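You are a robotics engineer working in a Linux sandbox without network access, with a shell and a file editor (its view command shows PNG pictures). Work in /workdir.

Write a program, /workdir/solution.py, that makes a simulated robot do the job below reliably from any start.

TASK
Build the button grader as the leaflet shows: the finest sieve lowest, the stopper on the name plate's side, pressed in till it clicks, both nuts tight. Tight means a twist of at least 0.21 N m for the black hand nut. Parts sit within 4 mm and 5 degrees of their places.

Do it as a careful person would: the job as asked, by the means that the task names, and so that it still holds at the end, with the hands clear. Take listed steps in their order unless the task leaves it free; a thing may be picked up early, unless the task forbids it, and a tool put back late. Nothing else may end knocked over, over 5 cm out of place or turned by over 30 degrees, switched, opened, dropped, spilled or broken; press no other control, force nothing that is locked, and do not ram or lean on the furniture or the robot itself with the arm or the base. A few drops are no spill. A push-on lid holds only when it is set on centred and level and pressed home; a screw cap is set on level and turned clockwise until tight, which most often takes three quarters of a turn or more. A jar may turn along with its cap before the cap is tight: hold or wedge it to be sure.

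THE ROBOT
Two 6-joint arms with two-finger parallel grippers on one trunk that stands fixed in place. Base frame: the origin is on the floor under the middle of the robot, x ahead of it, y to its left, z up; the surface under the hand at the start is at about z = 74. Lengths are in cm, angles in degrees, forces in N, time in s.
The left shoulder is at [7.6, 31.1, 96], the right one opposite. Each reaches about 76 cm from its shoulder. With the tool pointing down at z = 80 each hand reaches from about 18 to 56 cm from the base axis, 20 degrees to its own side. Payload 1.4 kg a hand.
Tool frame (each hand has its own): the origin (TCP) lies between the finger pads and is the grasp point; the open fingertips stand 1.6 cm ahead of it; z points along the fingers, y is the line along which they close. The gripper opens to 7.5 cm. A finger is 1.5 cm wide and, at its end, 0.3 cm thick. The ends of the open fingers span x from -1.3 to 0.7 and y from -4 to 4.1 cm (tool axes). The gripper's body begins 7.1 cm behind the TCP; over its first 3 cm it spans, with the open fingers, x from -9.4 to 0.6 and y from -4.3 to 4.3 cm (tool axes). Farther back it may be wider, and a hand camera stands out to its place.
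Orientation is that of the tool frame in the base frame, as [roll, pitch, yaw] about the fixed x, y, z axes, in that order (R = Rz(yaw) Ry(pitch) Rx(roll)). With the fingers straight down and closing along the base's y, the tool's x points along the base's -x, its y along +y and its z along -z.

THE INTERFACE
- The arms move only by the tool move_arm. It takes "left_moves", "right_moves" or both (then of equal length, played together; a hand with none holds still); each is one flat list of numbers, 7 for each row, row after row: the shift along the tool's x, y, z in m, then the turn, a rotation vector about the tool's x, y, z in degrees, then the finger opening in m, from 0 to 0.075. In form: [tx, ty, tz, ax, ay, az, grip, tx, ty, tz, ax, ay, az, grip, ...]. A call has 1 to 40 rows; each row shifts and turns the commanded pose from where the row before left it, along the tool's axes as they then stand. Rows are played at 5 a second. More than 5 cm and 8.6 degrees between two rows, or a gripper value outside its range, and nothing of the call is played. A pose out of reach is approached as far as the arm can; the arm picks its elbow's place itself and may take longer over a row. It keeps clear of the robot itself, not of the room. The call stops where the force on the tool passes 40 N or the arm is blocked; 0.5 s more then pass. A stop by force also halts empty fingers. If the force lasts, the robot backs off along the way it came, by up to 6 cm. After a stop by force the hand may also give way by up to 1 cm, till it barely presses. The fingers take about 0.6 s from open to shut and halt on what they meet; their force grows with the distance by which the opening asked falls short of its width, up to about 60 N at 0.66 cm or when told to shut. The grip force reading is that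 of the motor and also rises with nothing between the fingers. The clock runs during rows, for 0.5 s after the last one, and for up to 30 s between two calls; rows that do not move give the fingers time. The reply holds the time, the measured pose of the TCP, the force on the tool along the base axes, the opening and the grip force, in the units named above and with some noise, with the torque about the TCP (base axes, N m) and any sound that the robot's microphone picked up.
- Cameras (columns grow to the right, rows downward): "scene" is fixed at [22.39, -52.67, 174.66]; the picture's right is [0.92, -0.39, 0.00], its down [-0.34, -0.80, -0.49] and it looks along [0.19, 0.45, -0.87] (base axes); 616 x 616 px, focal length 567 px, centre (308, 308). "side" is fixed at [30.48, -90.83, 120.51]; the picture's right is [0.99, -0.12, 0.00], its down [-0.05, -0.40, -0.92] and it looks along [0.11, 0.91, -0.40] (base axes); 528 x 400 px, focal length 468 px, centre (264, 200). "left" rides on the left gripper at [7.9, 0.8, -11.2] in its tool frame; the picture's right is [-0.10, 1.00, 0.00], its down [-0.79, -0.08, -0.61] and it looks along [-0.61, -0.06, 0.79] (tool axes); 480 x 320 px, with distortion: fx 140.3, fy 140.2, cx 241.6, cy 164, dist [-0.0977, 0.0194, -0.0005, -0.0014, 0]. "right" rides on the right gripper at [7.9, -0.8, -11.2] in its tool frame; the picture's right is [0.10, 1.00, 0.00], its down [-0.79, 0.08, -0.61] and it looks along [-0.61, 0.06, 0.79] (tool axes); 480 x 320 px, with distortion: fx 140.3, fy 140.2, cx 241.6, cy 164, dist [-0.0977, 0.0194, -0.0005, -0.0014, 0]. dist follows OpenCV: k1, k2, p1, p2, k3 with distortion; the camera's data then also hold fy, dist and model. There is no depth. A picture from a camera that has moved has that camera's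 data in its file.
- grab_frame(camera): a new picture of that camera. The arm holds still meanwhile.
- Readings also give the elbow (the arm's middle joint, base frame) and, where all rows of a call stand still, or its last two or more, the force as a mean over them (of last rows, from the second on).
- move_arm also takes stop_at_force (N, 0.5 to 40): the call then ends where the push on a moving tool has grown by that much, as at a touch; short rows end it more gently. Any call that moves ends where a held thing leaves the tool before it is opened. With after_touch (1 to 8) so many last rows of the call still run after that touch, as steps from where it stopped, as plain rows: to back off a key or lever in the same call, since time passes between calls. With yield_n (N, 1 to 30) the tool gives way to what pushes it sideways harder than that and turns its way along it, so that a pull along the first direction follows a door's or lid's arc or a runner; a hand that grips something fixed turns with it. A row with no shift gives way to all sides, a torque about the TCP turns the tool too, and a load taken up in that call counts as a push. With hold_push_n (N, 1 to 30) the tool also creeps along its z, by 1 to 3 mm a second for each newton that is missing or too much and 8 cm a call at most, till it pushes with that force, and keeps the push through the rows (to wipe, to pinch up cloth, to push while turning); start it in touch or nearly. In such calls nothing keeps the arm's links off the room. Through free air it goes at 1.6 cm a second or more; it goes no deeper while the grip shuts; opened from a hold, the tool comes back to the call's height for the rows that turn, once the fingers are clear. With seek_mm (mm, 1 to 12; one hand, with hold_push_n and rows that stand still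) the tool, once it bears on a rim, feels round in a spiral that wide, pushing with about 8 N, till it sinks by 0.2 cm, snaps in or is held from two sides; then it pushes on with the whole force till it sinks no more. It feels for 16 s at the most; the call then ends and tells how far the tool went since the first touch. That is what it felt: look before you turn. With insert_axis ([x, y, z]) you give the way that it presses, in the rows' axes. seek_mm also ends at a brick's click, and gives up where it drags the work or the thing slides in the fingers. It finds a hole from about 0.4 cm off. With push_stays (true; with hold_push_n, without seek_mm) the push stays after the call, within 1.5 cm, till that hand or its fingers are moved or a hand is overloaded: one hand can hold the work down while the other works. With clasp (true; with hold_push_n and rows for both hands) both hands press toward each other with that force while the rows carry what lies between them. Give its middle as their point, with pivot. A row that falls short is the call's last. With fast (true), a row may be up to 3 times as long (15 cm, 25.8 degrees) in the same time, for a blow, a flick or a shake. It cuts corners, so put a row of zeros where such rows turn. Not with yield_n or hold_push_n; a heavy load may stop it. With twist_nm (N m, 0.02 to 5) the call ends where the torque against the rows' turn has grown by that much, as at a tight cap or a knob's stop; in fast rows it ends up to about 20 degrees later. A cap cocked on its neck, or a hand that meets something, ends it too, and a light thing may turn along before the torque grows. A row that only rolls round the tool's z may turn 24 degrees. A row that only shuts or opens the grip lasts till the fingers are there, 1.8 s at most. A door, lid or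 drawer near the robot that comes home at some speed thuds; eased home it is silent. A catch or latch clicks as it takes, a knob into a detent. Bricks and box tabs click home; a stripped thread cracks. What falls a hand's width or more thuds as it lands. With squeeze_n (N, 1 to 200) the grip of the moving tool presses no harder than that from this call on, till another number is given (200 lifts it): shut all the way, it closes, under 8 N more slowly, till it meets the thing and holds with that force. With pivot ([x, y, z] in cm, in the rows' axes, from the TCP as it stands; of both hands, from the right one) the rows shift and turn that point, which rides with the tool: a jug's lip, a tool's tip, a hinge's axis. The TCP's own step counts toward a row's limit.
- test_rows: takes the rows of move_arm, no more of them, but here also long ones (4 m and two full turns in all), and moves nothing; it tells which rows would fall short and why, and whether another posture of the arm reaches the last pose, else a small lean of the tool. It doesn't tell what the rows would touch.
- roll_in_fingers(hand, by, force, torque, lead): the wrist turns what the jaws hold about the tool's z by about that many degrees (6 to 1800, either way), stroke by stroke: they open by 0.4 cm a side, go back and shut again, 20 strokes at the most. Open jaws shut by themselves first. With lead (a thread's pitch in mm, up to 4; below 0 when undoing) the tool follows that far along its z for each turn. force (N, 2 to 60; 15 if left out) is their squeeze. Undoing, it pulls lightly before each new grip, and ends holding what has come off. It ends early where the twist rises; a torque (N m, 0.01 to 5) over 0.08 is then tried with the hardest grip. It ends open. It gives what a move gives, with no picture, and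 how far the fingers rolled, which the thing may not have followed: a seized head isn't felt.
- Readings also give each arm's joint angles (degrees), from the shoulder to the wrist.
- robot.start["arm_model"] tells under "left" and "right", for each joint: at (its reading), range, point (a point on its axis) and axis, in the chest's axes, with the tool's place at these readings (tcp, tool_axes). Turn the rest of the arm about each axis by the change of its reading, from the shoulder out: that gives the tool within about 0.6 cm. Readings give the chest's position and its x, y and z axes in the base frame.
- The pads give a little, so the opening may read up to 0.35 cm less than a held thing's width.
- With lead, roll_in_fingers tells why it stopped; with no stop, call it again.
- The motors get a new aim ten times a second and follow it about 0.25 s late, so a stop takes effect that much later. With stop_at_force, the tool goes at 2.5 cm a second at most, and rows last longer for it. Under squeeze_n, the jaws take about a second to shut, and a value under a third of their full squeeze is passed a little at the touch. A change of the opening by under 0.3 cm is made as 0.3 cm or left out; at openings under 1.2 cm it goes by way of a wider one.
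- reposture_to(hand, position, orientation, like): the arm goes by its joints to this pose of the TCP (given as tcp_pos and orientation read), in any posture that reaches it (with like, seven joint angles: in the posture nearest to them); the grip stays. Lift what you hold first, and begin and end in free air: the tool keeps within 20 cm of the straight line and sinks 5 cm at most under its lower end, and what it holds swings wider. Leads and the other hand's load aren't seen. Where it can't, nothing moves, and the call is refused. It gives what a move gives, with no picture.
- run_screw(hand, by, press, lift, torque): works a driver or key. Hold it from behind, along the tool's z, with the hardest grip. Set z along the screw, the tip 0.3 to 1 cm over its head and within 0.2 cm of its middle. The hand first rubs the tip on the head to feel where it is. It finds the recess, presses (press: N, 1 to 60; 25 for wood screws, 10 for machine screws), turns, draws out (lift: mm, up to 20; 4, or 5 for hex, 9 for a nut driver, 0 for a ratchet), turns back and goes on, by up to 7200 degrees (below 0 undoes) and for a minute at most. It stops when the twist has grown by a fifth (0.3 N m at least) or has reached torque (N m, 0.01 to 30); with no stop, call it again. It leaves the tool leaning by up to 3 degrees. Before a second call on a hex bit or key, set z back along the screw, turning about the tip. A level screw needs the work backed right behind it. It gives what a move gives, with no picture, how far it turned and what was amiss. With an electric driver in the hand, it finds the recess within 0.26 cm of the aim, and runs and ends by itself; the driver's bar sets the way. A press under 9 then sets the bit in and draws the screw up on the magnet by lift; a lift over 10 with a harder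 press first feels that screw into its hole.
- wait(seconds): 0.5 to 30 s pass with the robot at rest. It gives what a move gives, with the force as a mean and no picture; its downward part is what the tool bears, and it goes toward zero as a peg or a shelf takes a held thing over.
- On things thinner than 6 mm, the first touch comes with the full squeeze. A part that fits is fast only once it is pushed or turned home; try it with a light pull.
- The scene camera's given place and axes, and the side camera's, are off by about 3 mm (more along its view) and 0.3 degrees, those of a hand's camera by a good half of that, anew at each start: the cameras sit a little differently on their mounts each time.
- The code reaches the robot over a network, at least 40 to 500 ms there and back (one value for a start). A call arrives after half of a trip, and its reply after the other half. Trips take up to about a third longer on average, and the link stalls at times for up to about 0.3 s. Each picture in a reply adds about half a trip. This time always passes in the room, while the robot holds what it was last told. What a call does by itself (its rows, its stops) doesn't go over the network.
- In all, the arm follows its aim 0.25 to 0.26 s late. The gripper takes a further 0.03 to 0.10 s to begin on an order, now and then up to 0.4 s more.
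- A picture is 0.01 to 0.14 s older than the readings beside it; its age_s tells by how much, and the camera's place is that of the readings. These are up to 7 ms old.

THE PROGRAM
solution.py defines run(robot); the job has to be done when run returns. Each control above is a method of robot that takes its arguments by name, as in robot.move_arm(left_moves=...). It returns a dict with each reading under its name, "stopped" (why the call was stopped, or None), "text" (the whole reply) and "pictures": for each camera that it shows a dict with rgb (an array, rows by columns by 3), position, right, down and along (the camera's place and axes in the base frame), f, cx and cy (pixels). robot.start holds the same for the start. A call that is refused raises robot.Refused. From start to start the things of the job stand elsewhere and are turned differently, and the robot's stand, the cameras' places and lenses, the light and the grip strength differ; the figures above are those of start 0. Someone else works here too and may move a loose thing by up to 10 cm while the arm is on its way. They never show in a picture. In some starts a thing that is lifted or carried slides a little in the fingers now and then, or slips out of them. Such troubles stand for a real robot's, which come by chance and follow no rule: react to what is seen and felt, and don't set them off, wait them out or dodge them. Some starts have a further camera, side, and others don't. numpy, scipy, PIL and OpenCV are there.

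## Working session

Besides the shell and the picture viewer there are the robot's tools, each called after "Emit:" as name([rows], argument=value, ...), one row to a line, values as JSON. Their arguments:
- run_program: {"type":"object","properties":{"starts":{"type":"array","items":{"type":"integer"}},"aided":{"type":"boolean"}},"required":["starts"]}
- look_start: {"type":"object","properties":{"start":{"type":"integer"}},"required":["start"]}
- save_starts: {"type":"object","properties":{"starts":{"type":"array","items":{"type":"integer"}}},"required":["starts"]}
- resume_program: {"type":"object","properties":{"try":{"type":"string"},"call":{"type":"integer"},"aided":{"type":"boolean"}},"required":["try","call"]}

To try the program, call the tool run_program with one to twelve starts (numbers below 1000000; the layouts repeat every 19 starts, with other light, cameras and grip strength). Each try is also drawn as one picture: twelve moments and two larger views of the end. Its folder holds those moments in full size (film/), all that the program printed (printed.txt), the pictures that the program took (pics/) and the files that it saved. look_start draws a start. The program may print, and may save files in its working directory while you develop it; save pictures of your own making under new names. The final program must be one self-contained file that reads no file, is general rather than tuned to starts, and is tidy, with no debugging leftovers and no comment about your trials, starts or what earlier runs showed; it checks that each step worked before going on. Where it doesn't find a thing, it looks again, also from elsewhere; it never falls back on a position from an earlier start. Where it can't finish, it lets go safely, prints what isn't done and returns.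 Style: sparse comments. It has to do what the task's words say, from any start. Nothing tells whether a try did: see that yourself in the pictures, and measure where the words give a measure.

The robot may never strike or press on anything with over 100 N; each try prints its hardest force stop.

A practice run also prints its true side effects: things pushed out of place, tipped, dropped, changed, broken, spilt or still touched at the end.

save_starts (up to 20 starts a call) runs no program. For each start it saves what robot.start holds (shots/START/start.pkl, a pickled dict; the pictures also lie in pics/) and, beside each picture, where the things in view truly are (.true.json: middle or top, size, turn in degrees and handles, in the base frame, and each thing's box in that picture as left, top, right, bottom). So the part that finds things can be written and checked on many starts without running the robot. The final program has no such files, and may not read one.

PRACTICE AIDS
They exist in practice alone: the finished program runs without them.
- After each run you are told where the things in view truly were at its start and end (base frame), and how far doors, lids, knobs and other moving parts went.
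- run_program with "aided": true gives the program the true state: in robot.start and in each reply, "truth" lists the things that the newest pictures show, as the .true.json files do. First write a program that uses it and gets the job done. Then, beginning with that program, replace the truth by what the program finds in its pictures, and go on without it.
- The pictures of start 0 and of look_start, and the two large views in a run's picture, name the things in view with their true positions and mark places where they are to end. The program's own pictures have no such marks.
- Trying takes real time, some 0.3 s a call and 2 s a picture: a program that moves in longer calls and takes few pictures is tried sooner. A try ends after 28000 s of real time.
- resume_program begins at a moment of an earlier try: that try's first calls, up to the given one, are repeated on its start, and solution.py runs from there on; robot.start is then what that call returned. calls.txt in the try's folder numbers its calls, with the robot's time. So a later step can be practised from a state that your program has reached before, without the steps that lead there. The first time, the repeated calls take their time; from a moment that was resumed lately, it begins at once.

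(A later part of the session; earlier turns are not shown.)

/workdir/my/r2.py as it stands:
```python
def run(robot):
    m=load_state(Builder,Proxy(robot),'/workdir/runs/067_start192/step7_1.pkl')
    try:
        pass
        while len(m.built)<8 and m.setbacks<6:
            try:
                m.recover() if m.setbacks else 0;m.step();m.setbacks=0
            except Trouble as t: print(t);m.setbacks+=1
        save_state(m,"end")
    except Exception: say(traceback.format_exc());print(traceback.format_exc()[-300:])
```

Emit:
run_program(starts=[193,194,195,196,197,200], aided=true)

```text
start 193: the program ran to its end; ended at 256 s after 132 calls; force stops 0; side effects: none; picture: runs/068_start193/film.png
truly, at the start (base frame, cm): grader base middle [45.7, 6.4, 86.4], turned -90.0 degrees; white catch pan middle [59.8, 42.5, 75.5], turned -62.0 degrees; red sieve middle [59.4, -15.9, 75.5], turned 171.0 degrees; yellow sieve middle [34.6, 30.9, 75.5], turned -76.0 degrees; green sieve middle [56.6, -39.0, 75.5], turned -39.0 degrees; blue sieve middle [34.0, 47.2, 75.5], turned 167.0 degrees; black sieve middle [37.3, -16.2, 75.5], turned -11.0 degrees; wooden lid middle [59.8, 26.1, 75.5], turned -84.0 degrees; cross bar middle [30.2, 10.8, 74.6], turned -63.0 degrees; rubber buffer middle [40.6, -27.4, 74.5], turned -148.0 degrees; rubber buffer middle [32.6, -33.6, 74.5], turned 17.0 degrees; orange stopper middle [39.9, -47.0, 75.1], turned -104.0 degrees; black hand nut middle [27.3, -29.6, 74.8], turned -136.0 degrees; black hand nut middle [35.1, -28.1, 74.8], turned 30.0 degrees
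truly, at the end (base frame, cm): grader base middle [45.7, 6.4, 86.4], turned -90.0 degrees; white catch pan middle [59.8, 42.5, 75.5], turned -62.0 degrees; red sieve middle [59.4, -15.9, 75.5], turned 171.0 degrees; yellow sieve middle [34.6, 30.9, 75.5], turned -76.0 degrees; green sieve middle [56.6, -39.0, 75.5], turned -39.0 degrees; blue sieve middle [34.0, 47.2, 75.5], turned 167.0 degrees; black sieve middle [37.3, -16.2, 75.5], turned -11.0 degrees; wooden lid middle [59.8, 26.1, 75.5], turned -84.0 degrees; cross bar middle [30.2, 10.8, 74.6], turned -63.0 degrees; rubber buffer middle [40.6, -27.4, 74.5], turned -148.0 degrees; rubber buffer middle [32.6, -33.6, 74.5], turned 17.0 degrees; orange stopper middle [24.0, -37.1, 75.5], turned -169.0 degrees; black hand nut middle [27.3, -29.6, 74.8], turned -136.0 degrees; black hand nut middle [35.1, -28.1, 74.8], turned 30.0 degrees
true 0 judged 0; true 66 judged 65; true 46 judged 60; The stopper has fallen over.
true 45 judged 0; END 45

start 194: the program ran to its end; ended at 322 s after 165 calls; force stops 0; side effects: none; picture: runs/068_start194/film.png
truly, at the start (base frame, cm): grader base middle [58.4, -0.9, 86.4], turned -100.0 degrees; white catch pan middle [68.5, 40.5, 75.5], turned -123.0 degrees; red sieve middle [66.3, -22.6, 75.5], turned 92.0 degrees; yellow sieve middle [44.1, 23.2, 75.5], turned -88.0 degrees; green sieve middle [64.8, -45.3, 75.5], turned 11.0 degrees; blue sieve middle [43.2, 38.4, 75.5], turned -107.0 degrees; black sieve middle [47.0, -21.0, 75.5], turned -90.0 degrees; wooden lid middle [63.7, 21.3, 75.5], turned -155.0 degrees; cross bar middle [40.3, 1.8, 74.6], turned -67.0 degrees; rubber buffer middle [39.7, -29.9, 74.5], turned 104.0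 degrees; rubber buffer middle [45.3, -12.0, 74.5], turned 99.0 degrees; orange stopper middle [42.2, -41.5, 75.1], turned -173.0 degrees; black hand nut middle [45.5, -32.0, 74.8], turned -115.0 degrees; black hand nut middle [35.0, -13.4, 74.8], turned -110.0 degrees
truly, at the end (base frame, cm): grader base middle [58.4, -0.9, 86.4], turned -100.0 degrees; white catch pan middle [68.5, 40.5, 75.5], turned -123.0 degrees; red sieve middle [66.3, -22.6, 75.5], turned 92.0 degrees; yellow sieve middle [44.1, 23.2, 75.5], turned -88.0 degrees; green sieve middle [64.8, -45.3, 75.5], turned 11.0 degrees; blue sieve middle [43.2, 38.4, 75.5], turned -107.0 degrees; black sieve middle [47.0, -21.0, 75.5], turned -90.0 degrees; wooden lid middle [63.7, 21.3, 75.5], turned -155.0 degrees; cross bar middle [40.3, 1.8, 74.6], turned -67.0 degrees; rubber buffer middle [39.7, -29.9, 74.5], turned 104.0 degrees; rubber buffer middle [45.3, -12.0, 74.5], turned 99.0 degrees; orange stopper middle [36.4, -3.9, 75.1], turned 117.0 degrees; black hand nut middle [45.5, -32.0, 74.8], turned -115.0 degrees; black hand nut middle [35.0, -13.4, 74.8], turned -110.0 degrees
true 0 judged 0; true 90 judged 94; true 180 judged 173; The stopper has fallen over.
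true 90 judged 90; The stopper has fallen over.
true 0 judged 0; END 0

start 195: the program ran to its end; ended at 252 s after 109 calls; force stops 0; side effects: none; picture: runs/068_start195/film.png
truly, at the start (base frame, cm): grader base middle [53.3, 16.7, 86.4], turned -91.0 degrees; white catch pan middle [76.0, 49.1, 75.5], turned -130.0 degrees; red sieve middle [62.6, -5.5, 75.5], turned -106.0 degrees; yellow sieve middle [39.1, 39.1, 75.5], turned -96.0 degrees; green sieve middle [47.2, -30.4, 75.5], turned -161.0 degrees; blue sieve middle [38.5, 56.5, 75.5], turned 172.0 degrees; black sieve middle [36.1, -12.6, 75.5], turned -1.0 degrees; wooden lid middle [60.1, 39.3, 75.5], turned -85.0 degrees; cross bar middle [35.5, 18.2, 74.6], turned -81.0 degrees; rubber buffer middle [30.8, -23.2, 74.5], turned -87.0 degrees; rubber buffer middle [38.4, -0.6, 74.5], turned -131.0 degrees; orange stopper middle [50.7, -1.0, 75.1], turned -151.0 degrees; black hand nut middle [72.9, -25.2, 74.8], turned 9.0 degrees; black hand nut middle [51.5, -15.6, 74.8], turned -37.0 degrees
truly, at the end (base frame, cm): grader base middle [53.3, 16.7, 86.4], turned -91.0 degrees; white catch pan middle [76.0, 49.1, 75.5], turned -130.0 degrees; red sieve middle [65.3, -13.1, 75.5], turned -98.0 degrees; yellow sieve middle [39.1, 39.1, 75.5], turned -96.0 degrees; green sieve middle [47.2, -30.4, 75.5], turned -161.0 degrees; blue sieve middle [38.5, 56.5, 75.5], turned 172.0 degrees; black sieve middle [36.1, -12.6, 75.5], turned -1.0 degrees; wooden lid middle [60.1, 39.3, 75.5], turned -85.0 degrees; cross bar middle [35.5, 18.2, 74.6], turned -81.0 degrees; rubber buffer middle [30.8, -23.2, 74.5], turned -87.0 degrees; rubber buffer middle [38.4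, -0.6, 74.5], turned -131.0 degrees; orange stopper middle [34.0, 3.2, 75.1], turned 27.0 degrees; black hand nut middle [72.9, -25.2, 74.8], turned 9.0 degrees; black hand nut middle [51.5, -15.6, 74.8], turned -37.0 degrees
true 0 judged 59; true 0 judged 76; true 0 judged 0; END 0

start 196: the program ran to its end; ended at 575 s after 226 calls; force stops 0; side effects: none; picture: runs/068_start196/film.png
truly, at the start (base frame, cm): grader base middle [60.4, 9.6, 86.4], turned 39.0 degrees; white catch pan middle [57.1, 53.2, 75.5], turned 156.0 degrees; red sieve middle [64.6, -16.1, 75.5], turned -109.0 degrees; yellow sieve middle [42.1, 33.9, 75.5], turned -82.0 degrees; green sieve middle [53.9, -37.1, 75.5], turned 13.0 degrees; blue sieve middle [40.3, 51.3, 75.5], turned -67.0 degrees; black sieve middle [46.8, -10.7, 75.5], turned -88.0 degrees; wooden lid middle [68.7, 36.5, 75.5], turned -161.0 degrees; cross bar middle [44.3, 11.4, 74.6], turned -90.0 degrees; rubber buffer middle [48.3, -22.4, 74.5], turned 13.0 degrees; rubber buffer middle [41.7, -41.8, 74.5], turned 48.0 degrees; orange stopper middle [36.8, 7.8, 75.1], turned -19.0 degrees; black hand nut middle [38.7, -30.5, 74.8], turned -170.0 degrees; black hand nut middle [37.8, -21.7, 74.8], turned 4.0 degrees
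truly, at the end (base frame, cm): grader base middle [60.4, 9.6, 86.4], turned 39.0 degrees; white catch pan middle [57.1, 53.2, 75.5], turned 156.0 degrees; red sieve middle [64.6, -16.1, 75.5], turned -109.0 degrees; yellow sieve middle [42.1, 33.9, 75.5], turned -82.0 degrees; green sieve middle [53.9, -37.1, 75.5], turned 13.0 degrees; blue sieve middle [40.3, 51.3, 75.5], turned -67.0 degrees; black sieve middle [46.8, -10.7, 75.5], turned -88.0 degrees; wooden lid middle [68.7, 36.5, 75.5], turned -161.0 degrees; cross bar middle [44.3, 11.4, 74.6], turned -90.0 degrees; rubber buffer middle [48.3, -22.4, 74.5], turned 13.0 degrees; rubber buffer middle [41.7, -41.8, 74.5], turned 48.0 degrees; orange stopper middle [36.3, 12.2, 75.1], turned -31.0 degrees; black hand nut middle [38.7, -30.5, 74.8], turned -170.0 degrees; black hand nut middle [37.8, -21.7, 74.8], turned 4.0 degrees
true 0 judged 0; true 90 judged 94; true 180 judged 176; The stopper has fallen over.
true 90 judged 88; The stopper has fallen over.
true 0 judged 0; END 0

start 197: the program ran to its end; ended at 216 s after 101 calls; force stops 0; side effects: none; picture: runs/068_start197/film.png
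truly, at the start (base frame, cm): grader base middle [53.4, 6.1, 86.4], turned -95.0 degrees; white catch pan middle [74.3, 44.9, 75.5], turned -162.0 degrees; red sieve middle [45.9, -27.4, 75.5], turned -113.0 degrees; yellow sieve middle [42.8, 28.0, 75.5], turned -88.0 degrees; green sieve middle [71.6, -32.3, 75.5], turned 110.0 degrees; blue sieve middle [45.1, 47.7, 75.5], turned -3.0 degrees; black sieve middle [35.7, -8.0, 75.5], turned -30.0 degrees; wooden lid middle [58.7, 31.8, 75.5], turned -92.0 degrees; cross bar middle [31.7, 22.8, 74.6], turned -97.0 degrees; rubber buffer middle [43.4, -45.6, 74.5], turned 180.0 degrees; rubber buffer middle [64.2, -18.0, 74.5], turned 89.0 degrees; orange stopper middle [38.5, 13.2, 75.1], turned -122.0 degrees; black hand nut middle [33.4, 5.9, 74.8], turned 8.0 degrees; black hand nut middle [57.3, -32.1, 74.8], turned 16.0 degrees
truly, at the end (base frame, cm): grader base middle [53.4, 6.1, 86.4], turned -95.0 degrees; white catch pan middle [74.3, 44.9, 75.5], turned -162.0 degrees; red sieve middle [45.9, -27.4, 75.5], turned -113.0 degrees; yellow sieve middle [42.8, 28.0, 75.5], turned -88.0 degrees; green sieve middle [71.6, -32.3, 75.5], turned 110.0 degrees; blue sieve middle [45.1, 47.7, 75.5], turned -3.0 degrees; black sieve middle [35.7, -8.0, 75.5], turned -30.0 degrees; wooden lid middle [58.7, 31.8, 75.5], turned -92.0 degrees; cross bar middle [31.7, 22.8, 74.6], turned -97.0 degrees; rubber buffer middle [43.4, -45.6, 74.5], turned 180.0 degrees; rubber buffer middle [64.2, -18.0, 74.5], turned 89.0 degrees; orange stopper middle [36.6, 9.8, 75.1], turned -145.0 degrees; black hand nut middle [33.4, 5.9, 74.8], turned 8.0 degrees; black hand nut middle [57.3, -32.1, 74.8], turned 16.0 degrees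; leaflet middle [81.1, 7.7, 87.3], turned -76.0 degrees
true 0 judged 0; true 90 judged 88; true 180 judged 52; END 180

start 200: the program ran to its end; ended at 277 s after 106 calls; force stops 0; side effects: none; picture: runs/068_start200/film.png
truly, at the start (base frame, cm): grader base middle [59.9, 7.9, 86.4], turned -95.0 degrees; white catch pan middle [66.6, 46.5, 75.5], turned 137.0 degrees; red sieve middle [58.9, -13.9, 75.5], turned 165.0 degrees; yellow sieve middle [38.6, 31.5, 75.5], turned 84.0 degrees; green sieve middle [57.5, -31.5, 75.5], turned -78.0 degrees; blue sieve middle [43.7, 47.8, 75.5], turned -77.0 degrees; black sieve middle [36.6, -15.0, 75.5], turned -114.0 degrees; wooden lid middle [60.4, 28.9, 75.5], turned 12.0 degrees; cross bar middle [34.0, 10.7, 74.6], turned -118.0 degrees; rubber buffer middle [41.6, -46.7, 74.5], turned 77.0 degrees; rubber buffer middle [30.9, -39.7, 74.5], turned -143.0 degrees; orange stopper middle [46.7, 9.5, 75.1], turned -133.0 degrees; black hand nut middle [46.4, -42.4, 74.8], turned -90.0 degrees; black hand nut middle [36.5, -27.0, 74.8], turned -95.0 degrees
truly, at the end (base frame, cm): grader base middle [59.9, 7.9, 86.4], turned -95.0 degrees; white catch pan middle [66.6, 46.5, 75.5], turned 137.0 degrees; red sieve middle [58.9, -13.9, 75.5], turned 165.0 degrees; yellow sieve middle [38.6, 31.5, 75.5], turned 84.0 degrees; green sieve middle [57.5, -31.5, 75.5], turned -78.0 degrees; blue sieve middle [43.7, 47.8, 75.5], turned -77.0 degrees; black sieve middle [36.6, -15.0, 75.5], turned -114.0 degrees; wooden lid middle [60.4, 28.9, 75.5], turned 12.0 degrees; cross bar middle [34.0, 10.7, 74.6], turned -118.0 degrees; rubber buffer middle [41.6, -46.7, 74.5],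 turned 77.0 degrees; rubber buffer middle [30.9, -39.7, 74.5], turned -143.0 degrees; orange stopper middle [42.4, 12.8, 75.1], turned 179.0 degrees; black hand nut middle [46.4, -42.4, 74.8], turned -90.0 degrees; black hand nut middle [36.5, -27.0, 74.8], turned -95.0 degrees; leaflet middle [83.8, 5.2, 87.3], turned -96.0 degrees
true 0 judged 0; true 90 judged 90; true 180 judged 0; END 180
```

```bash
cd /workdir && ls && wc -l src/*.py && diff -rq src my/src_067b; cat mk.sh; cat my/res.sh
```

```text
__pycache__
mk.sh
my
pics
runs
shots
solution.py
src
start0
   106 src/a_head.py
    55 src/b_kin.py
   175 src/c_model.py
   247 src/d_vision.py
   100 src/e_find.py
   173 src/f_arm.py
   220 src/g_world.py
   226 src/h_plan.py
   128 src/i_moves.py
   400 src/j_parts.py
   175 src/k_base.py
   324 src/l_job.py
  2329 total
Files src/g_world.py and my/src_067b/g_world.py differ
Files src/h_plan.py and my/src_067b/h_plan.py differ
Files src/j_parts.py and my/src_067b/j_parts.py differ
Files src/l_job.py and my/src_067b/l_job.py differ
#!/bin/sh
cat src/*.py my/dev.py my/dev2.py "$@" > solution.py
#!/bin/sh
# res.sh run state nbuilt : builds a resume program and prints the call number
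D=$(ls -d /workdir/runs/$1* | head -1)
cat > /workdir/my/r2.py <<EOT
def run(robot):
    m=load_state(Builder,Proxy(robot),'$D/$2.pkl')
    try:
        ${4:-pass}
        while len(m.built)<$3 and m.setbacks<6:
            try:
                m.recover() if m.setbacks else 0;m.step();m.setbacks=0
            except Trouble as t: print(t);m.setbacks+=1
        save_state(m,"end")
    except Exception: say(traceback.format_exc());print(traceback.format_exc()[-300:])
EOT
cd /workdir && ./mk.sh my/r2.py; basename $D; grep "STATE $2\$" $D/log.txt
```

```bash
cd /workdir && diff -ru my/src_067b src
```

```text
diff -ru my/src_067b/g_world.py src/g_world.py
--- my/src_067b/g_world.py	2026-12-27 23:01:44.921328287 +0000
+++ src/g_world.py	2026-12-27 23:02:41.269219611 +0000
@@ -115,13 +115,14 @@
         if SHAPES[kind].radius > 3:
             places += more + tumbled(sharpest(views, flat(*lost[:2, 3], TABLE)), kind, still, self.table, lost[:3, 3])
         else:
-            places += [laid_over(kind, W, yaw) for W in more for yaw in range(0, 360, 45)]
+            places += [T for W in more[:1] + [lost] for T in attitudes(kind, W)]
         fits = [self.judge(kind, W, sharpest(views, W), still, True) for W in places]
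         for k in range(24 * (SHAPES[kind].radius > 3)):
             W = sorted(fits, key=lambda fit: -fit.merit)[k % 3].thing.W @ twist(random.normal(0, FREE * (1.3, 1.3, 1, 2, 2, 1)))
             fits.append(fit_alone(Body(W, kind=kind), sharpest(views, W), still, True))
         W = max(fits, key=lambda fit: fit.merit).thing.W
-        return self.judge(kind, flat(*W[:2, 3], TABLE, yaw_of(W)) if on_table(W) else W, sharpest(views, W), still, not on_table(W))
+        start = flat(*W[:2, 3], TABLE, yaw_of(W)) if on_table(W) else W
+        return self.judge(kind, start, sharpest(views, W), still, not on_table(W))
 
     def weed(self, count):
         """Drops the things that the last views do not bear out."""
@@ -136,9 +137,9 @@
         views = self.recall(count)
         for kind in (kind for kind in kinds if len(self.all(kind)) < KIT[kind]):
             fits = sorted(self.flat_fits(kind, views), key=lambda fit: -fit.merit)
-            if kind in self.lost and not (fits and fits[0].score > 1.5):
+            if kind in self.lost and (kind == "stopper" or not fits or fits[0].score <= 1.5):
                 free = self.free_fit(kind, views, self.lost[kind], [fit.thing.W for fit in fits[:2]])
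-                fits = [free] if SHAPES[kind].radius > 3 else sorted(fits + [free], key=lambda fit: -fit.merit)
+                fits = [free] if SHAPES[kind].radius > 3 else [free] + fits if fallen(free.thing.W) else fits + [free]
             for score, _, thing in fits:
                 twins = self.all(kind)
                 if score > least and len(twins) < KIT[kind] and all(norm((thing.W - twin.W)[:3, 3]) > 2 for twin in twins):
@@ -168,13 +169,21 @@
     return W[2, 3] < TABLE + 0.6 and lean_of(W) < 3
 
 
-def on_side(W):
-    return W[2, 3] < TABLE + 2.5 and 55 < lean_of(W) < 125
+def fallen(W):
+    return W[2, 3] < TABLE + 3 and lean_of(W) > 55
 
 
-def laid_over(kind, W, yaw):
-    shape = SHAPES[kind]
-    return flat(*W[:2, 3], TABLE + shape.high[1], yaw) @ pose(R=rot((90, 0, 0))) @ pose(-shape.middle)
+def tipped_over(kind, lean):
+    """A part tipped about its x axis, against the spot on which it rests."""
+    _, radius, top = SHAPES[kind].high
+    return pose((radius * np.sin(np.radians(lean)) + top * max(-np.cos(np.radians(lean)), 0)) * UP, rot((lean, 0, 0)))
+
+
+def attitudes(kind, W):
+    """The ways in which a small part can rest where it is seen."""
+    middle, ways = SHAPES[kind].middle, [(0, 0)] + [(yaw, 90) for yaw in range(0, 360, 45)] + [(0, 180)] * (kind == "stopper")
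+    poses = [flat(0, 0, TABLE, yaw) @ tipped_over(kind, lean) for yaw, lean in ways]
+    return [shifted(T, (apply(W, middle) - apply(T, middle)) * (1, 1, 0)) for T in poses]
 
 
 def freedom(thing):
@@ -184,9 +193,12 @@
 def fit_alone(thing, views, still, free):
     """Fits a proposed thing, flat or free to lean; its score is over 1 where edges and colours both agree."""
     own, scene, edges = Belief(), still + [thing], np.zeros(2)
-    own.reset(thing, 2 * (FREE if free else FLAT) * (1, 1, 1, 1, 1, 1.5 * (thing.shape.radius > 3)))
+    level = thing if free else Body(pose(thing.W[:3, 3]))
+    turns = 1.5 if thing.shape.radius > 3 else 3 * (45 < lean_of(thing.W) < 135 and not free)
+    own.reset(thing, np.zeros(6))
+    own.loosen(thing, 2 * (FREE if free else FLAT) * (1, 1, 1, 1, 1, turns), about=level)
     for k, some in enumerate([views] if free else [[view] for view in views]):
-        own.loosen(thing, 0.15 * FLAT)
+        own.loosen(thing, 0.15 * FLAT, about=level)
         edges += own.fit(some, [thing], scene, (4, 2.5) if k else (10, 6, 4, 2.5))[thing]
     colours = sum(view.prefers(scene, still, thing) for view in views)
     scores = edges[1] / (edges[0] + 8) / 0.45, colours[0] / (colours[1] + 10) / 0.2
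diff -ru my/src_067b/h_plan.py src/h_plan.py
--- my/src_067b/h_plan.py	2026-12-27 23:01:44.921238241 +0000
+++ src/h_plan.py	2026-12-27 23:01:44.943507847 +0000
@@ -50,11 +50,13 @@
     return found
 
 
-def side_grasps(kind):
-    """Ways to hold a small part or the bar while it lies with its y axis up."""
-    _, radius, top = SHAPES[kind].high
-    width, headings, shifts, tip = (top, (0, 180), (-2, 0, 2), 0) if kind == "bar" else (2 * radius, (90, -90), (0,), -0.7)
-    return [Grasp(pose(R=rot((-90, 0, 0))) @ hold(s, 0.6 - top, tip, heading, tilt), tilt, width + 2, width, 0.1 * s * s)
+def fallen_grasps(kind, lean):
+    """Ways to hold a small part or the bar that lies tipped over."""
+    (_, radius, top), W = SHAPES[kind].high, tipped_over(kind, lean)
+    _, y, z = apply(W, (0, 0, top - 0.6))
+    width, headings, shifts = (top, (0, 180), (-2, 0, 2)) if kind == "bar" else (2 * radius, (90, -90), (0,))
+    tip = z if kind == "bar" else max(z - 0.7, 0.2)
+    return [Grasp(inv(W) @ hold(s, y, tip, heading, tilt), tilt, width + 2, width, 0.1 * s * s)
             for s in shifts for heading in headings for tilt in range(-30, 56, 10)]
 
 
diff -ru my/src_067b/j_parts.py src/j_parts.py
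--- my/src_067b/j_parts.py	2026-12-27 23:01:44.921543084 +0000
+++ src/j_parts.py	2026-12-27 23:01:44.943897292 +0000
@@ -217,36 +217,38 @@
             self.lose(thing, "did not stay where it was set down")
 
     def plan_righting(self, thing):
-        """The move that turns a fallen part so far that it drops onto its foot, or first lays it where that can be done."""
-        things, steep = self.others(thing), 40 if thing.kind == "bar" else 22
-        upward = flat(0, 0, 0, np.degrees(np.arctan2(-thing.W[2, 0], thing.W[2, 1])))
-        spots = self.spots(thing, things, 40)
-        places = [W @ pose(thing.shape.high[1] * np.sin(np.radians(lean)) * UP, rot((lean, 0, 0))) @ inv(upward)
-                  for lean in (steep, 90) for W in spots]
-        moves, costs = [], []
-        for arm, grasp in itertools.product(self.arms.values(), side_grasps(thing.kind)):
-            grasp = grasp._replace(T=upward @ grasp.T)
-            T = np.array([thing.W] + places) @ grasp.T
-            moves.append(Move(0, arm, grasp, grasp))
-            costs.append(grasp.cost + Planner(self.world, arm, things, False).pose_costs(grasp.opening, T, over(T, HOVER)))
-        picking, righting, laying = np.split(np.array(costs), (1, 1 + len(spots)), 1)
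+        """The move that turns a fallen part so far that it tips on toward its foot, or first lays it where that can be done."""
+        kind, things, period = thing.kind, self.others(thing), LOOKS[thing.kind][2]
+        if lean_of(thing.W) > 135:
+            now, then, yaws = 180, 105, range(0, 360, max(period, 15))
+        else:
+            upward = np.degrees(np.arctan2(-thing.W[2, 0], thing.W[2, 1]))
+            now, then, yaws = 90, 40 if kind == "bar" else 22, [period * round(upward / period)]
+        spots, ways = self.spots(thing, things, 40), list(itertools.product(self.arms.values(), fallen_grasps(kind, now)))
+        places = np.array([W @ tipped_over(kind, lean) for lean in (then, now) for W in spots]
+                          + [thing.W @ flat(0, 0, 0, yaw) for yaw in yaws])
+        costs = [grasp.cost + Planner(self.world, arm, things, False).pose_costs(
+            grasp.opening, places @ grasp.T, over(places @ grasp.T, HOVER)) for arm, grasp in ways]
+        righting, laying, picking = np.split(np.array(costs), (len(spots), 2 * len(spots)), 1)
         onward = 10 + (laying + righting.min(1, keepdims=True, initial=np.inf)).min(0)
-        total = picking + np.c_[righting, laying + onward]
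+        total = picking.min(1, keepdims=True) + np.c_[righting, laying + onward]
         if not np.isfinite(total).any():
-            raise Trouble(f"found no way to set the {thing.kind} upright")
-        move, place = np.unravel_index(total.argmin(), total.shape)
-        return moves[move], places[place]
+            raise Trouble(f"found no way to set the {kind} upright")
+        way, place = np.unravel_index(total.argmin(), total.shape)
+        arm, grasp = ways[way]
+        return Move(0, arm, grasp._replace(T=flat(0, 0, 0, yaws[picking[way].argmin()]) @ grasp.T), grasp), places[place]
 
-    def set_upright(self, thing):
+    def turn_over(self, thing):
         move, W = self.plan_righting(thing)
         arm = move.arm
         self.pick(thing, move)
         self.travel(arm, raised(W, 3) @ inv(thing.T))
         self.check_hold(arm, "scene")
-        self.reach(arm, raised(W, 0.2) @ inv(thing.T), 0.25)
+        self.reach(arm, raised(W, 0.25) @ inv(thing.T), 0.25)
         self.let_go(arm, None)
         self.slide(arm, arm.hand.W @ pose((0, 0, -3)))
-        self.lose(thing, "lay on its side and had to be turned")
+        self.withdraw(arm)
+        self.forget(thing)
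 
     def plan_fetch(self, kind, seat, detours=0):
         """The cost of bringing a part to its seat, the part, the first move and, if it goes by the table, the place."""
diff -ru my/src_067b/l_job.py src/l_job.py
--- my/src_067b/l_job.py	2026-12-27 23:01:44.921430564 +0000
+++ src/l_job.py	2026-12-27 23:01:44.944557269 +0000
@@ -206,20 +206,35 @@
         if not found():
             raise Trouble(f"cannot find the {kind}")
 
-    def fallen(self, kind):
-        return [thing for thing in self.loose if thing.kind == kind and kind not in NESTING and on_side(thing.W)]
-
     def look_closer(self, thing):
-        """Finds a fallen part anew from close above, where its head can be told from its foot."""
-        W = flat(*thing.W[:2, 3], TABLE + 3)
-        steep = {(arm, tilt): entry for (arm, tilt), entry in self.options("stopper", W, self.others(thing)).items() if tilt <= 15}
-        _, arm, _, grasp = best_move(steep, steep)
-        if arm:
-            self.rest(self.world.other(arm))
-            self.travel(arm, W @ grasp.T, grasp.opening)
-            self.forget(thing)
-            self.world.views.clear()
-            self.find(thing.kind)
+        """Finds a part anew from close above and from low down, where its head can be told from its foot."""
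+        W = flat(*apply(thing.W, thing.shape.middle)[:2], TABLE + 3)
+        options = self.options("stopper", W, self.others(thing))
+        self.world.views.clear()
+        for tilts in (range(-30, 15), range(30, 45)):
+            some = {(arm, tilt): entry for (arm, tilt), entry in options.items() if tilt in tilts}
+            _, arm, _, grasp = best_move(some, some)
+            if arm:
+                with contextlib.suppress(NoWay):
+                    self.rest(self.world.other(arm))
+                    self.travel(arm, W @ grasp.T, grasp.opening)
+                    self.world.look(arm.name)
+        self.forget(thing)
+        self.find(thing.kind)
+
+    def stand_up(self, kind):
+        """Turns a part that has been knocked over back onto its foot; a stopper that has moved may stand on its head."""
+        for _ in range(5):
+            for thing in self.loose:
+                if thing.kind == kind and (fallen(thing.W) or kind == "stopper" and kind in self.world.lost and on_table(thing.W)):
+                    self.look_closer(thing)
+            things = [thing for thing in self.loose if thing.kind == kind and fallen(thing.W)]
+            if not things:
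+                return
+            print(f"The {kind} has fallen over.")
+            self.turn_over(things[0])
+            self.find(kind)
+        raise Trouble(f"the {kind} would not stand up")
 
     def put_back(self, arm):
         thing = arm.held
@@ -263,10 +278,8 @@
             self.find("base")
         self.base = self.world.all("base")[0]
         self.find(kind)
-        for thing in self.fallen(kind):
-            self.look_closer(thing)
-        for thing in self.fallen(kind):
-            self.set_upright(thing)
+        if kind not in NESTING:
+            self.stand_up(kind)
         if self.begun not in self.world.things:
             self.begun = None
         for thing in self.loose:
```

```bash
cd /workdir && cat src/g_world.py && cat my/z4.py && cat my/r3.py
```

```text
# ---------------------------------------------------------------- the room as the robot knows it

FLAT = np.array([1, 1, 0.02, 0.1, 0.1, 3])
FREE = np.array([1, 1, 1, 4, 4, 4])
WIDE, NARROW = (20, 12, 7, 4, 2.5), (8, 4, 2.5)
MISTAKES = dict(bar=(pose((2.5, 0, 0)), pose((-2.5, 0, 0))), lid=(flat(0, 0, 0, 90), flat(0, 0, 0, -90)))
Fit = collections.namedtuple("Fit", "score merit thing")
MAP_X, MAP_Y = np.arange(0.0, 100), np.arange(-70.0, 90)
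# The shelf that carries the arms.
SHELF_EDGE, SHELF_TOP = 16.0, 85.6
SHELF = Body(shape=Shape(hulls=[slab((0, SHELF_EDGE), (-43, 43), (79.6, SHELF_TOP))]))


class World:
    def __init__(self, robot):
        self.robot, self.belief, self.things, self.views = robot, Belief(), [], []
        self.arms = {name: Arm(name, self.belief, robot.start) for name in HANDS}
        self.cameras = {name: arm.camera for name, arm in self.arms.items()}
        for name, picture in robot.start["pictures"].items():
            if name not in self.cameras:
                self.cameras[name] = Body(camera_pose(picture))
                self.belief.reset(self.cameras[name], (0.4, 0.4, 0.7, 0.35, 0.35, 0.35))
        self.table = self.tall = self.support = None
        self.lost, self.latched = {}, False

    @property
    def scene(self):
        return self.things + [SHELF] + [body for arm in self.arms.values() for body in (arm.hand, *arm.limbs(arm.linkage.q))]

    @property
    def standing(self):
        return [thing for thing in self.things if thing.chain()[-1].kind]

    def all(self, kind):
        return [thing for thing in self.things if thing.kind == kind]

    def other(self, arm):
        return self.arms["left" if arm.name == "right" else "right"]

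    def hang(self, thing, parent, W, sigma):
        thing.parent, thing.T = parent, W if parent is None else inv(parent.W) @ W
        self.belief.reset(thing, sigma)

    def listen(self, reply):
        """Notes the sounds of the stopper going in and coming loose."""
        for sound in re.findall(r"\b(snap|click|pop)", reply["text"].partition("heard")[2]):
            self.latched = sound != "pop"
        return reply

    def look(self, *names):
        """Takes pictures and fits all known things to them; returns the views and each thing's support."""
        views = [View(self.listen(self.robot.grab_frame(camera=name))["pictures"][name], self.cameras[name]) for name in names]
        self.support = {}
        if self.things:
            doubt = max(self.belief.doubt(view.camera, self.things[0])[3:].max() for view in views)
            self.support = self.belief.fit(views, self.things, self.scene, WIDE if doubt > 1.2 else NARROW)
        for name, view in zip(names, views):
            view.measure_light(self.scene)
            self.views.append((name, view, view.camera.W, {arm: (arm.linkage.q, arm.hand.shape) for arm in self.arms.values()}))
        del self.views[:-20]
        return views, self.support

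    def recall(self, count):
        """The last views with the arms as they then stood; those of the survey are placed anew."""
        recalled = []
        for name, view, W, postures in self.views[-count:]:
            hands = {arm.name: Body(arm.frames(q)[-1], shape=shape) for arm, (q, shape) in postures.items()}
            if self.table is None:
                W = hands[name].W @ self.cameras[name].T if name in hands else self.cameras[name].W
            view = copy.copy(view)
            limbs = [limb for arm, (q, _) in postures.items() for limb in arm.limbs(q)]
            view.camera, view.robot = Body(W), [*hands.values(), *limbs, SHELF]
            recalled.append(view)
        return recalled

    def judge(self, kind, W, views, still, free=False):
        """The best fit that begins at W or at a place easily mistaken for it."""
        fits = [fit_alone(Body(W, kind=kind), views, still, free)]
        if fits[0].score > 0.5:
            fits += [fit_alone(Body(fits[0].thing.W @ T, kind=kind), views, still, free) for T in MISTAKES.get(kind, ())]
        return max(fits, key=lambda fit: fit.merit + 0.1 * (fit is fits[0]))

    def has_rival(self, thing):
        """Whether the last view shows the thing better at another place."""
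        views, still = self.recall(1), [other for other in self.standing if other is not thing]
        own = self.judge(thing.kind, thing.W, views, still)
        off = inv(own.thing.W) @ thing.W
        if norm(off[:3, 3]) > 0.8 or thing.kind == "lid" and abs(yaw_of(off)) > 45:
            return True
        rivals = [self.judge(thing.kind, W, views, still) for _, W in candidates(views, thing.kind, still, 2)
                  if norm((W - thing.W)[:3, 3]) < 14]
        return any(rival.score > max(own.score + 0.1, 1) and norm((rival.thing.W - own.thing.W)[:3, 3]) > 0.6 for rival in rivals)

    def turn_round(self, thing, views):
        """Settles which way round the name plate or the lid's hole is."""
        turned = Body(thing.W @ flat(0, 0, 0, 180), kind=thing.kind)
        still = [other for other in self.standing if other is not thing]
        if sum(view.prefers(still + [turned], still + [thing], thing)[0] for view in views) > 0:
            self.hang(thing, None, turned.W, 0.2 * freedom(thing))

    def flat_fits(self, kind, views):
        fits, still = [], self.standing
        for first, W in candidates(views, kind, still, 3):
            if all(norm((W - fit.thing.W)[:3, 3]) > 2 or fit.score < 1 for fit in fits):
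                fits.append(self.judge(kind, W, sharpest(views, W, first), still))
                if len(fits) == 10 or sum(fit.score > 1.5 for fit in fits) == KIT[kind] - len(self.all(kind)):
                    break
        return fits

    def free_fit(self, kind, views, lost, more):
        """The best fit for a thing that was lost, and may have come to rest on its side or on other things."""
        still, places, random = self.standing, [lost], np.random.default_rng(len(views))
        if SHAPES[kind].radius > 3:
            places += more + tumbled(sharpest(views, flat(*lost[:2, 3], TABLE)), kind, still, self.table, lost[:3, 3])
        else:
            places += [T for W in more[:1] + [lost] for T in attitudes(kind, W)]
        fits = [self.judge(kind, W, sharpest(views, W), still, True) for W in places]
        for k in range(24 * (SHAPES[kind].radius > 3)):
            W = sorted(fits, key=lambda fit: -fit.merit)[k % 3].thing.W @ twist(random.normal(0, FREE * (1.3, 1.3, 1, 2, 2, 1)))
            fits.append(fit_alone(Body(W, kind=kind), sharpest(views, W), still, True))
        W = max(fits, key=lambda fit: fit.merit).thing.W
        start = flat(*W[:2, 3], TABLE, yaw_of(W)) if on_table(W) else W
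        return self.judge(kind, start, sharpest(views, W), still, not on_table(W))

    def weed(self, count):
        """Drops the things that the last views do not bear out."""
        views = self.recall(count)
        for thing in list(self.things):
            others = [other for other in self.things if other is not thing]
            if fit_alone(Body(thing.W, kind=thing.kind), sharpest(views, thing.W), others, False).score < 0.6:
                self.things = others

    def search(self, kinds, count, least=1.0):
        """Looks in the last views for the missing things of these kinds."""
        views = self.recall(count)
        for kind in (kind for kind in kinds if len(self.all(kind)) < KIT[kind]):
            fits = sorted(self.flat_fits(kind, views), key=lambda fit: -fit.merit)
            if kind in self.lost and (kind == "stopper" or not fits or fits[0].score <= 1.5):
                free = self.free_fit(kind, views, self.lost[kind], [fit.thing.W for fit in fits[:2]])
                fits = [free] if SHAPES[kind].radius > 3 else [free] + fits if fallen(free.thing.W) else fits + [free]
            for score, _, thing in fits:
                twins = self.all(kind)
                if score > least and len(twins) < KIT[kind] and all(norm((thing.W - twin.W)[:3, 3]) > 2 for twin in twins):
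                    self.things.append(thing)
                    self.belief.reset(thing, 0.7 * freedom(thing))
                    if kind in ("base", "lid"):
                        self.turn_round(thing, views)

    def map_table(self):
        """Where the bare table is, and how far each spot is from tall things behind the work."""
        P = grid(MAP_X, MAP_Y, TABLE)
        yes, no = np.zeros((2,) + P.shape[:2])
        for view in self.recall(len(self.views)):
            tone, shown = view.sample(P)
            weight = shown * view.bare_table(P, self.things) / norm(P - view.camera.W[:3, 3]) ** 2
            like = likeness(tone * (0.7, 1, 1), PAINT["table"]) > 0.25
            yes, no = yes + weight * like, no + weight * ~like
        table = yes > 0.6 * no
        for thing in self.things:
            table |= (np.abs(apply(inv(thing.W), P)[..., :2]) < thing.shape.high[:2] + 0.5).all(-1)
        foreign = cv2.morphologyEx(np.uint8(~table), cv2.MORPH_OPEN, np.ones((6, 6)))
        self.table = cv2.distanceTransform(1 - foreign, cv2.DIST_L2, 5) - 1
        self.tall = cv2.distanceTransform(1 - foreign * (P[..., 0] > 50), cv2.DIST_L2, 5) - 0.5


def on_table(W):
    return W[2, 3] < TABLE + 0.6 and lean_of(W) < 3


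def fallen(W):
    return W[2, 3] < TABLE + 3 and lean_of(W) > 55


def tipped_over(kind, lean):
    """A part tipped about its x axis, against the spot on which it rests."""
    _, radius, top = SHAPES[kind].high
    return pose((radius * np.sin(np.radians(lean)) + top * max(-np.cos(np.radians(lean)), 0)) * UP, rot((lean, 0, 0)))


def attitudes(kind, W):
    """The ways in which a small part can rest where it is seen."""
    middle, ways = SHAPES[kind].middle, [(0, 0)] + [(yaw, 90) for yaw in range(0, 360, 45)] + [(0, 180)] * (kind == "stopper")
    poses = [flat(0, 0, TABLE, yaw) @ tipped_over(kind, lean) for yaw, lean in ways]
    return [shifted(T, (apply(W, middle) - apply(T, middle)) * (1, 1, 0)) for T in poses]


def freedom(thing):
    return (FLAT if on_table(thing.W) else FREE) * (1, 1, 1, 1, 1, 1.5 * (thing.shape.radius > 3))


def fit_alone(thing, views, still, free):
    """Fits a proposed thing, flat or free to lean; its score is over 1 where edges and colours both agree."""
    own, scene, edges = Belief(), still + [thing], np.zeros(2)
    level = thing if free else Body(pose(thing.W[:3, 3]))
    turns = 1.5 if thing.shape.radius > 3 else 3 * (45 < lean_of(thing.W) < 135 and not free)
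    own.reset(thing, np.zeros(6))
    own.loosen(thing, 2 * (FREE if free else FLAT) * (1, 1, 1, 1, 1, turns), about=level)
    for k, some in enumerate([views] if free else [[view] for view in views]):
        own.loosen(thing, 0.15 * FLAT, about=level)
        edges += own.fit(some, [thing], scene, (4, 2.5) if k else (10, 6, 4, 2.5))[thing]
    colours = sum(view.prefers(scene, still, thing) for view in views)
    scores = edges[1] / (edges[0] + 8) / 0.45, colours[0] / (colours[1] + 10) / 0.2
    return Fit(min(scores), 2 * scores[0] + min(scores[1], 2), thing)


def sharpest(views, W, first=None):
    return sorted(views, key=lambda view: blur(view, W) * (view is not first))[:4]


def blur(view, W):
    """Centimetres to a pixel at a place; huge where the view does not hold it."""
    Q = apply(inv(view.camera.W), W[:3, 3])
    return norm(Q) / view.focal[0] if Q[2] > 2 and view.inside(view.lens(Q)) else 1e3


def lookup(chart, P):
    i, j = (np.clip(np.round(P[..., k] - axis[0]).astype(int), 0, len(axis) - 1) for k, axis in enumerate((MAP_X, MAP_Y)))
    return chart[i, j]
exec(open('/workdir/my/off.py').read())
data=pickle.load(open('/workdir/my/stop.pkl','rb'))
def view(d):
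    v=object.__new__(View);v.camera=Body(d['cam']);v.light=d['light'];v.rgb=np.float32(d['rgb']);v.focal=d['focal'];v.centre=d['centre'];v.dist=d['dist']
    v.robot=[Body(d['hand'],shape=gripper_shape(4.8))];return v
def test(name):
    res=[]
    for d in data:
        v=view(d);still=[Body(W,kind=k) for k,W in d['still']];top=SHAPES['stopper'].high[2]
        a=fit_alone(Body(d['W'],kind='stopper'),[v],still,False)
        b=fit_alone(Body(d['W']@pose((0,0,top),rot((180,0,0))),kind='stopper'),[v],still,False)
        res.append((d['label'],d['tilt'],a.merit,b.merit))
    r=np.array(res);up=r[r[:,0]==0];dn=r[r[:,0]==1]
    print(name,'upright: merit %.2f'%up[:,2].mean(),'diff pct',np.percentile(up[:,3]-up[:,2],[0,10,50,90,97,100]),'inverted',dn[:,1:].round(2).tolist())
    return r
if __name__=='__main__':
    r=test('now')
    for rs,zs,top in ((1.17,0.8,2.02),(1.17,0.9,2.1),(1.1,0.9,2.15)):
        SHAPES['stopper']=Shape([disc(1.48,(zs,top),'orange'),disc(rs,(0,zs),'orange')]);test((rs,zs,top))
def forced(self, thing):
    """The move that turns a fallen part so far that it tips on toward its foot, or first lays it where that can be done."""
    kind, things, period = thing.kind, self.others(thing), LOOKS[thing.kind][2]
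    if lean_of(thing.W) > 135:
        now, then, yaws = 180, 105, range(0, 360, max(period, 15))
    else:
        upward = np.degrees(np.arctan2(-thing.W[2, 0], thing.W[2, 1]))
        now, then, yaws = 90, 40 if kind == "bar" else 22, [period * round(upward / period)]
    if lean_of(thing.W) < 45: now, then, yaws = 0, 75, range(0, 360, 15)
    else: then = 160
    spots, ways = self.spots(thing, things, 40), list(itertools.product(self.arms.values(), fallen_grasps(kind, now)))
    places = np.array([W @ tipped_over(kind, lean) for lean in (then, now) for W in spots]
                      + [thing.W @ flat(0, 0, 0, yaw) for yaw in yaws])
    costs = [grasp.cost + Planner(self.world, arm, things, False).pose_costs(
        grasp.opening, places @ grasp.T, over(places @ grasp.T, HOVER)) for arm, grasp in ways]
    righting, laying, picking = np.split(np.array(costs), (len(spots), 2 * len(spots)), 1)
    onward = 10 + (laying + righting.min(1, keepdims=True, initial=np.inf)).min(0)
    total = picking.min(1, keepdims=True) + np.c_[righting, laying + onward]
    if not np.isfinite(total).any():
        raise Trouble(f"found no way to set the {kind} upright")
    way, place = np.unravel_index(total.argmin(), total.shape)
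    arm, grasp = ways[way]
    return Move(0, arm, grasp._replace(T=flat(0, 0, 0, yaws[picking[way].argmin()]) @ grasp.T), grasp), places[place]


DATA=[]
def tilt_now(m):
    t=[t for t in (m.robot.truth or []) if t['name']=='orange stopper'];return t[0].get('tilt') if t else None
_lc=Builder.look_closer
def lc(m,thing):
    _lc(m,thing);st=m.world.all('stopper')
    vs=m.world.recall(8)
    DATA.append(dict(tilt=tilt_now(m),W=st[0].W,still=[(b.kind,b.W) for b in m.world.standing if b.kind!='stopper'],
        views=[dict(rgb=v.rgb.astype(np.uint8),cam=v.camera.W,focal=v.focal,centre=v.centre,dist=v.dist,light=v.light,hands=[b.W for b in v.robot[:2]]) for v in vs]))
    pickle.dump(DATA,open('data.pkl','wb'));print('true',tilt_now(m),'judged %.0f'%lean_of(st[0].W),end='; ')
Builder.look_closer=lc
def run(robot):
    m=Builder(Proxy(robot))
    try:
        m.survey();m.find('base');m.base=m.world.all('base')[0];m.find('stopper');own=Handler.plan_righting
        for k in range(2):
            m.look_closer(m.world.all('stopper')[0]);th=m.world.all('stopper')[0]
            if lean_of(th.W)>135: break
            Handler.plan_righting=forced
            m.turn_over(th);Handler.plan_righting=own;m.find('stopper')
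        m.stand_up('stopper')
    except Exception: say(traceback.format_exc());print(traceback.format_exc()[-200:])
    m.robot.truth=None;m.world.robot.grab_frame(camera='scene');print('END',tilt_now(m))
```

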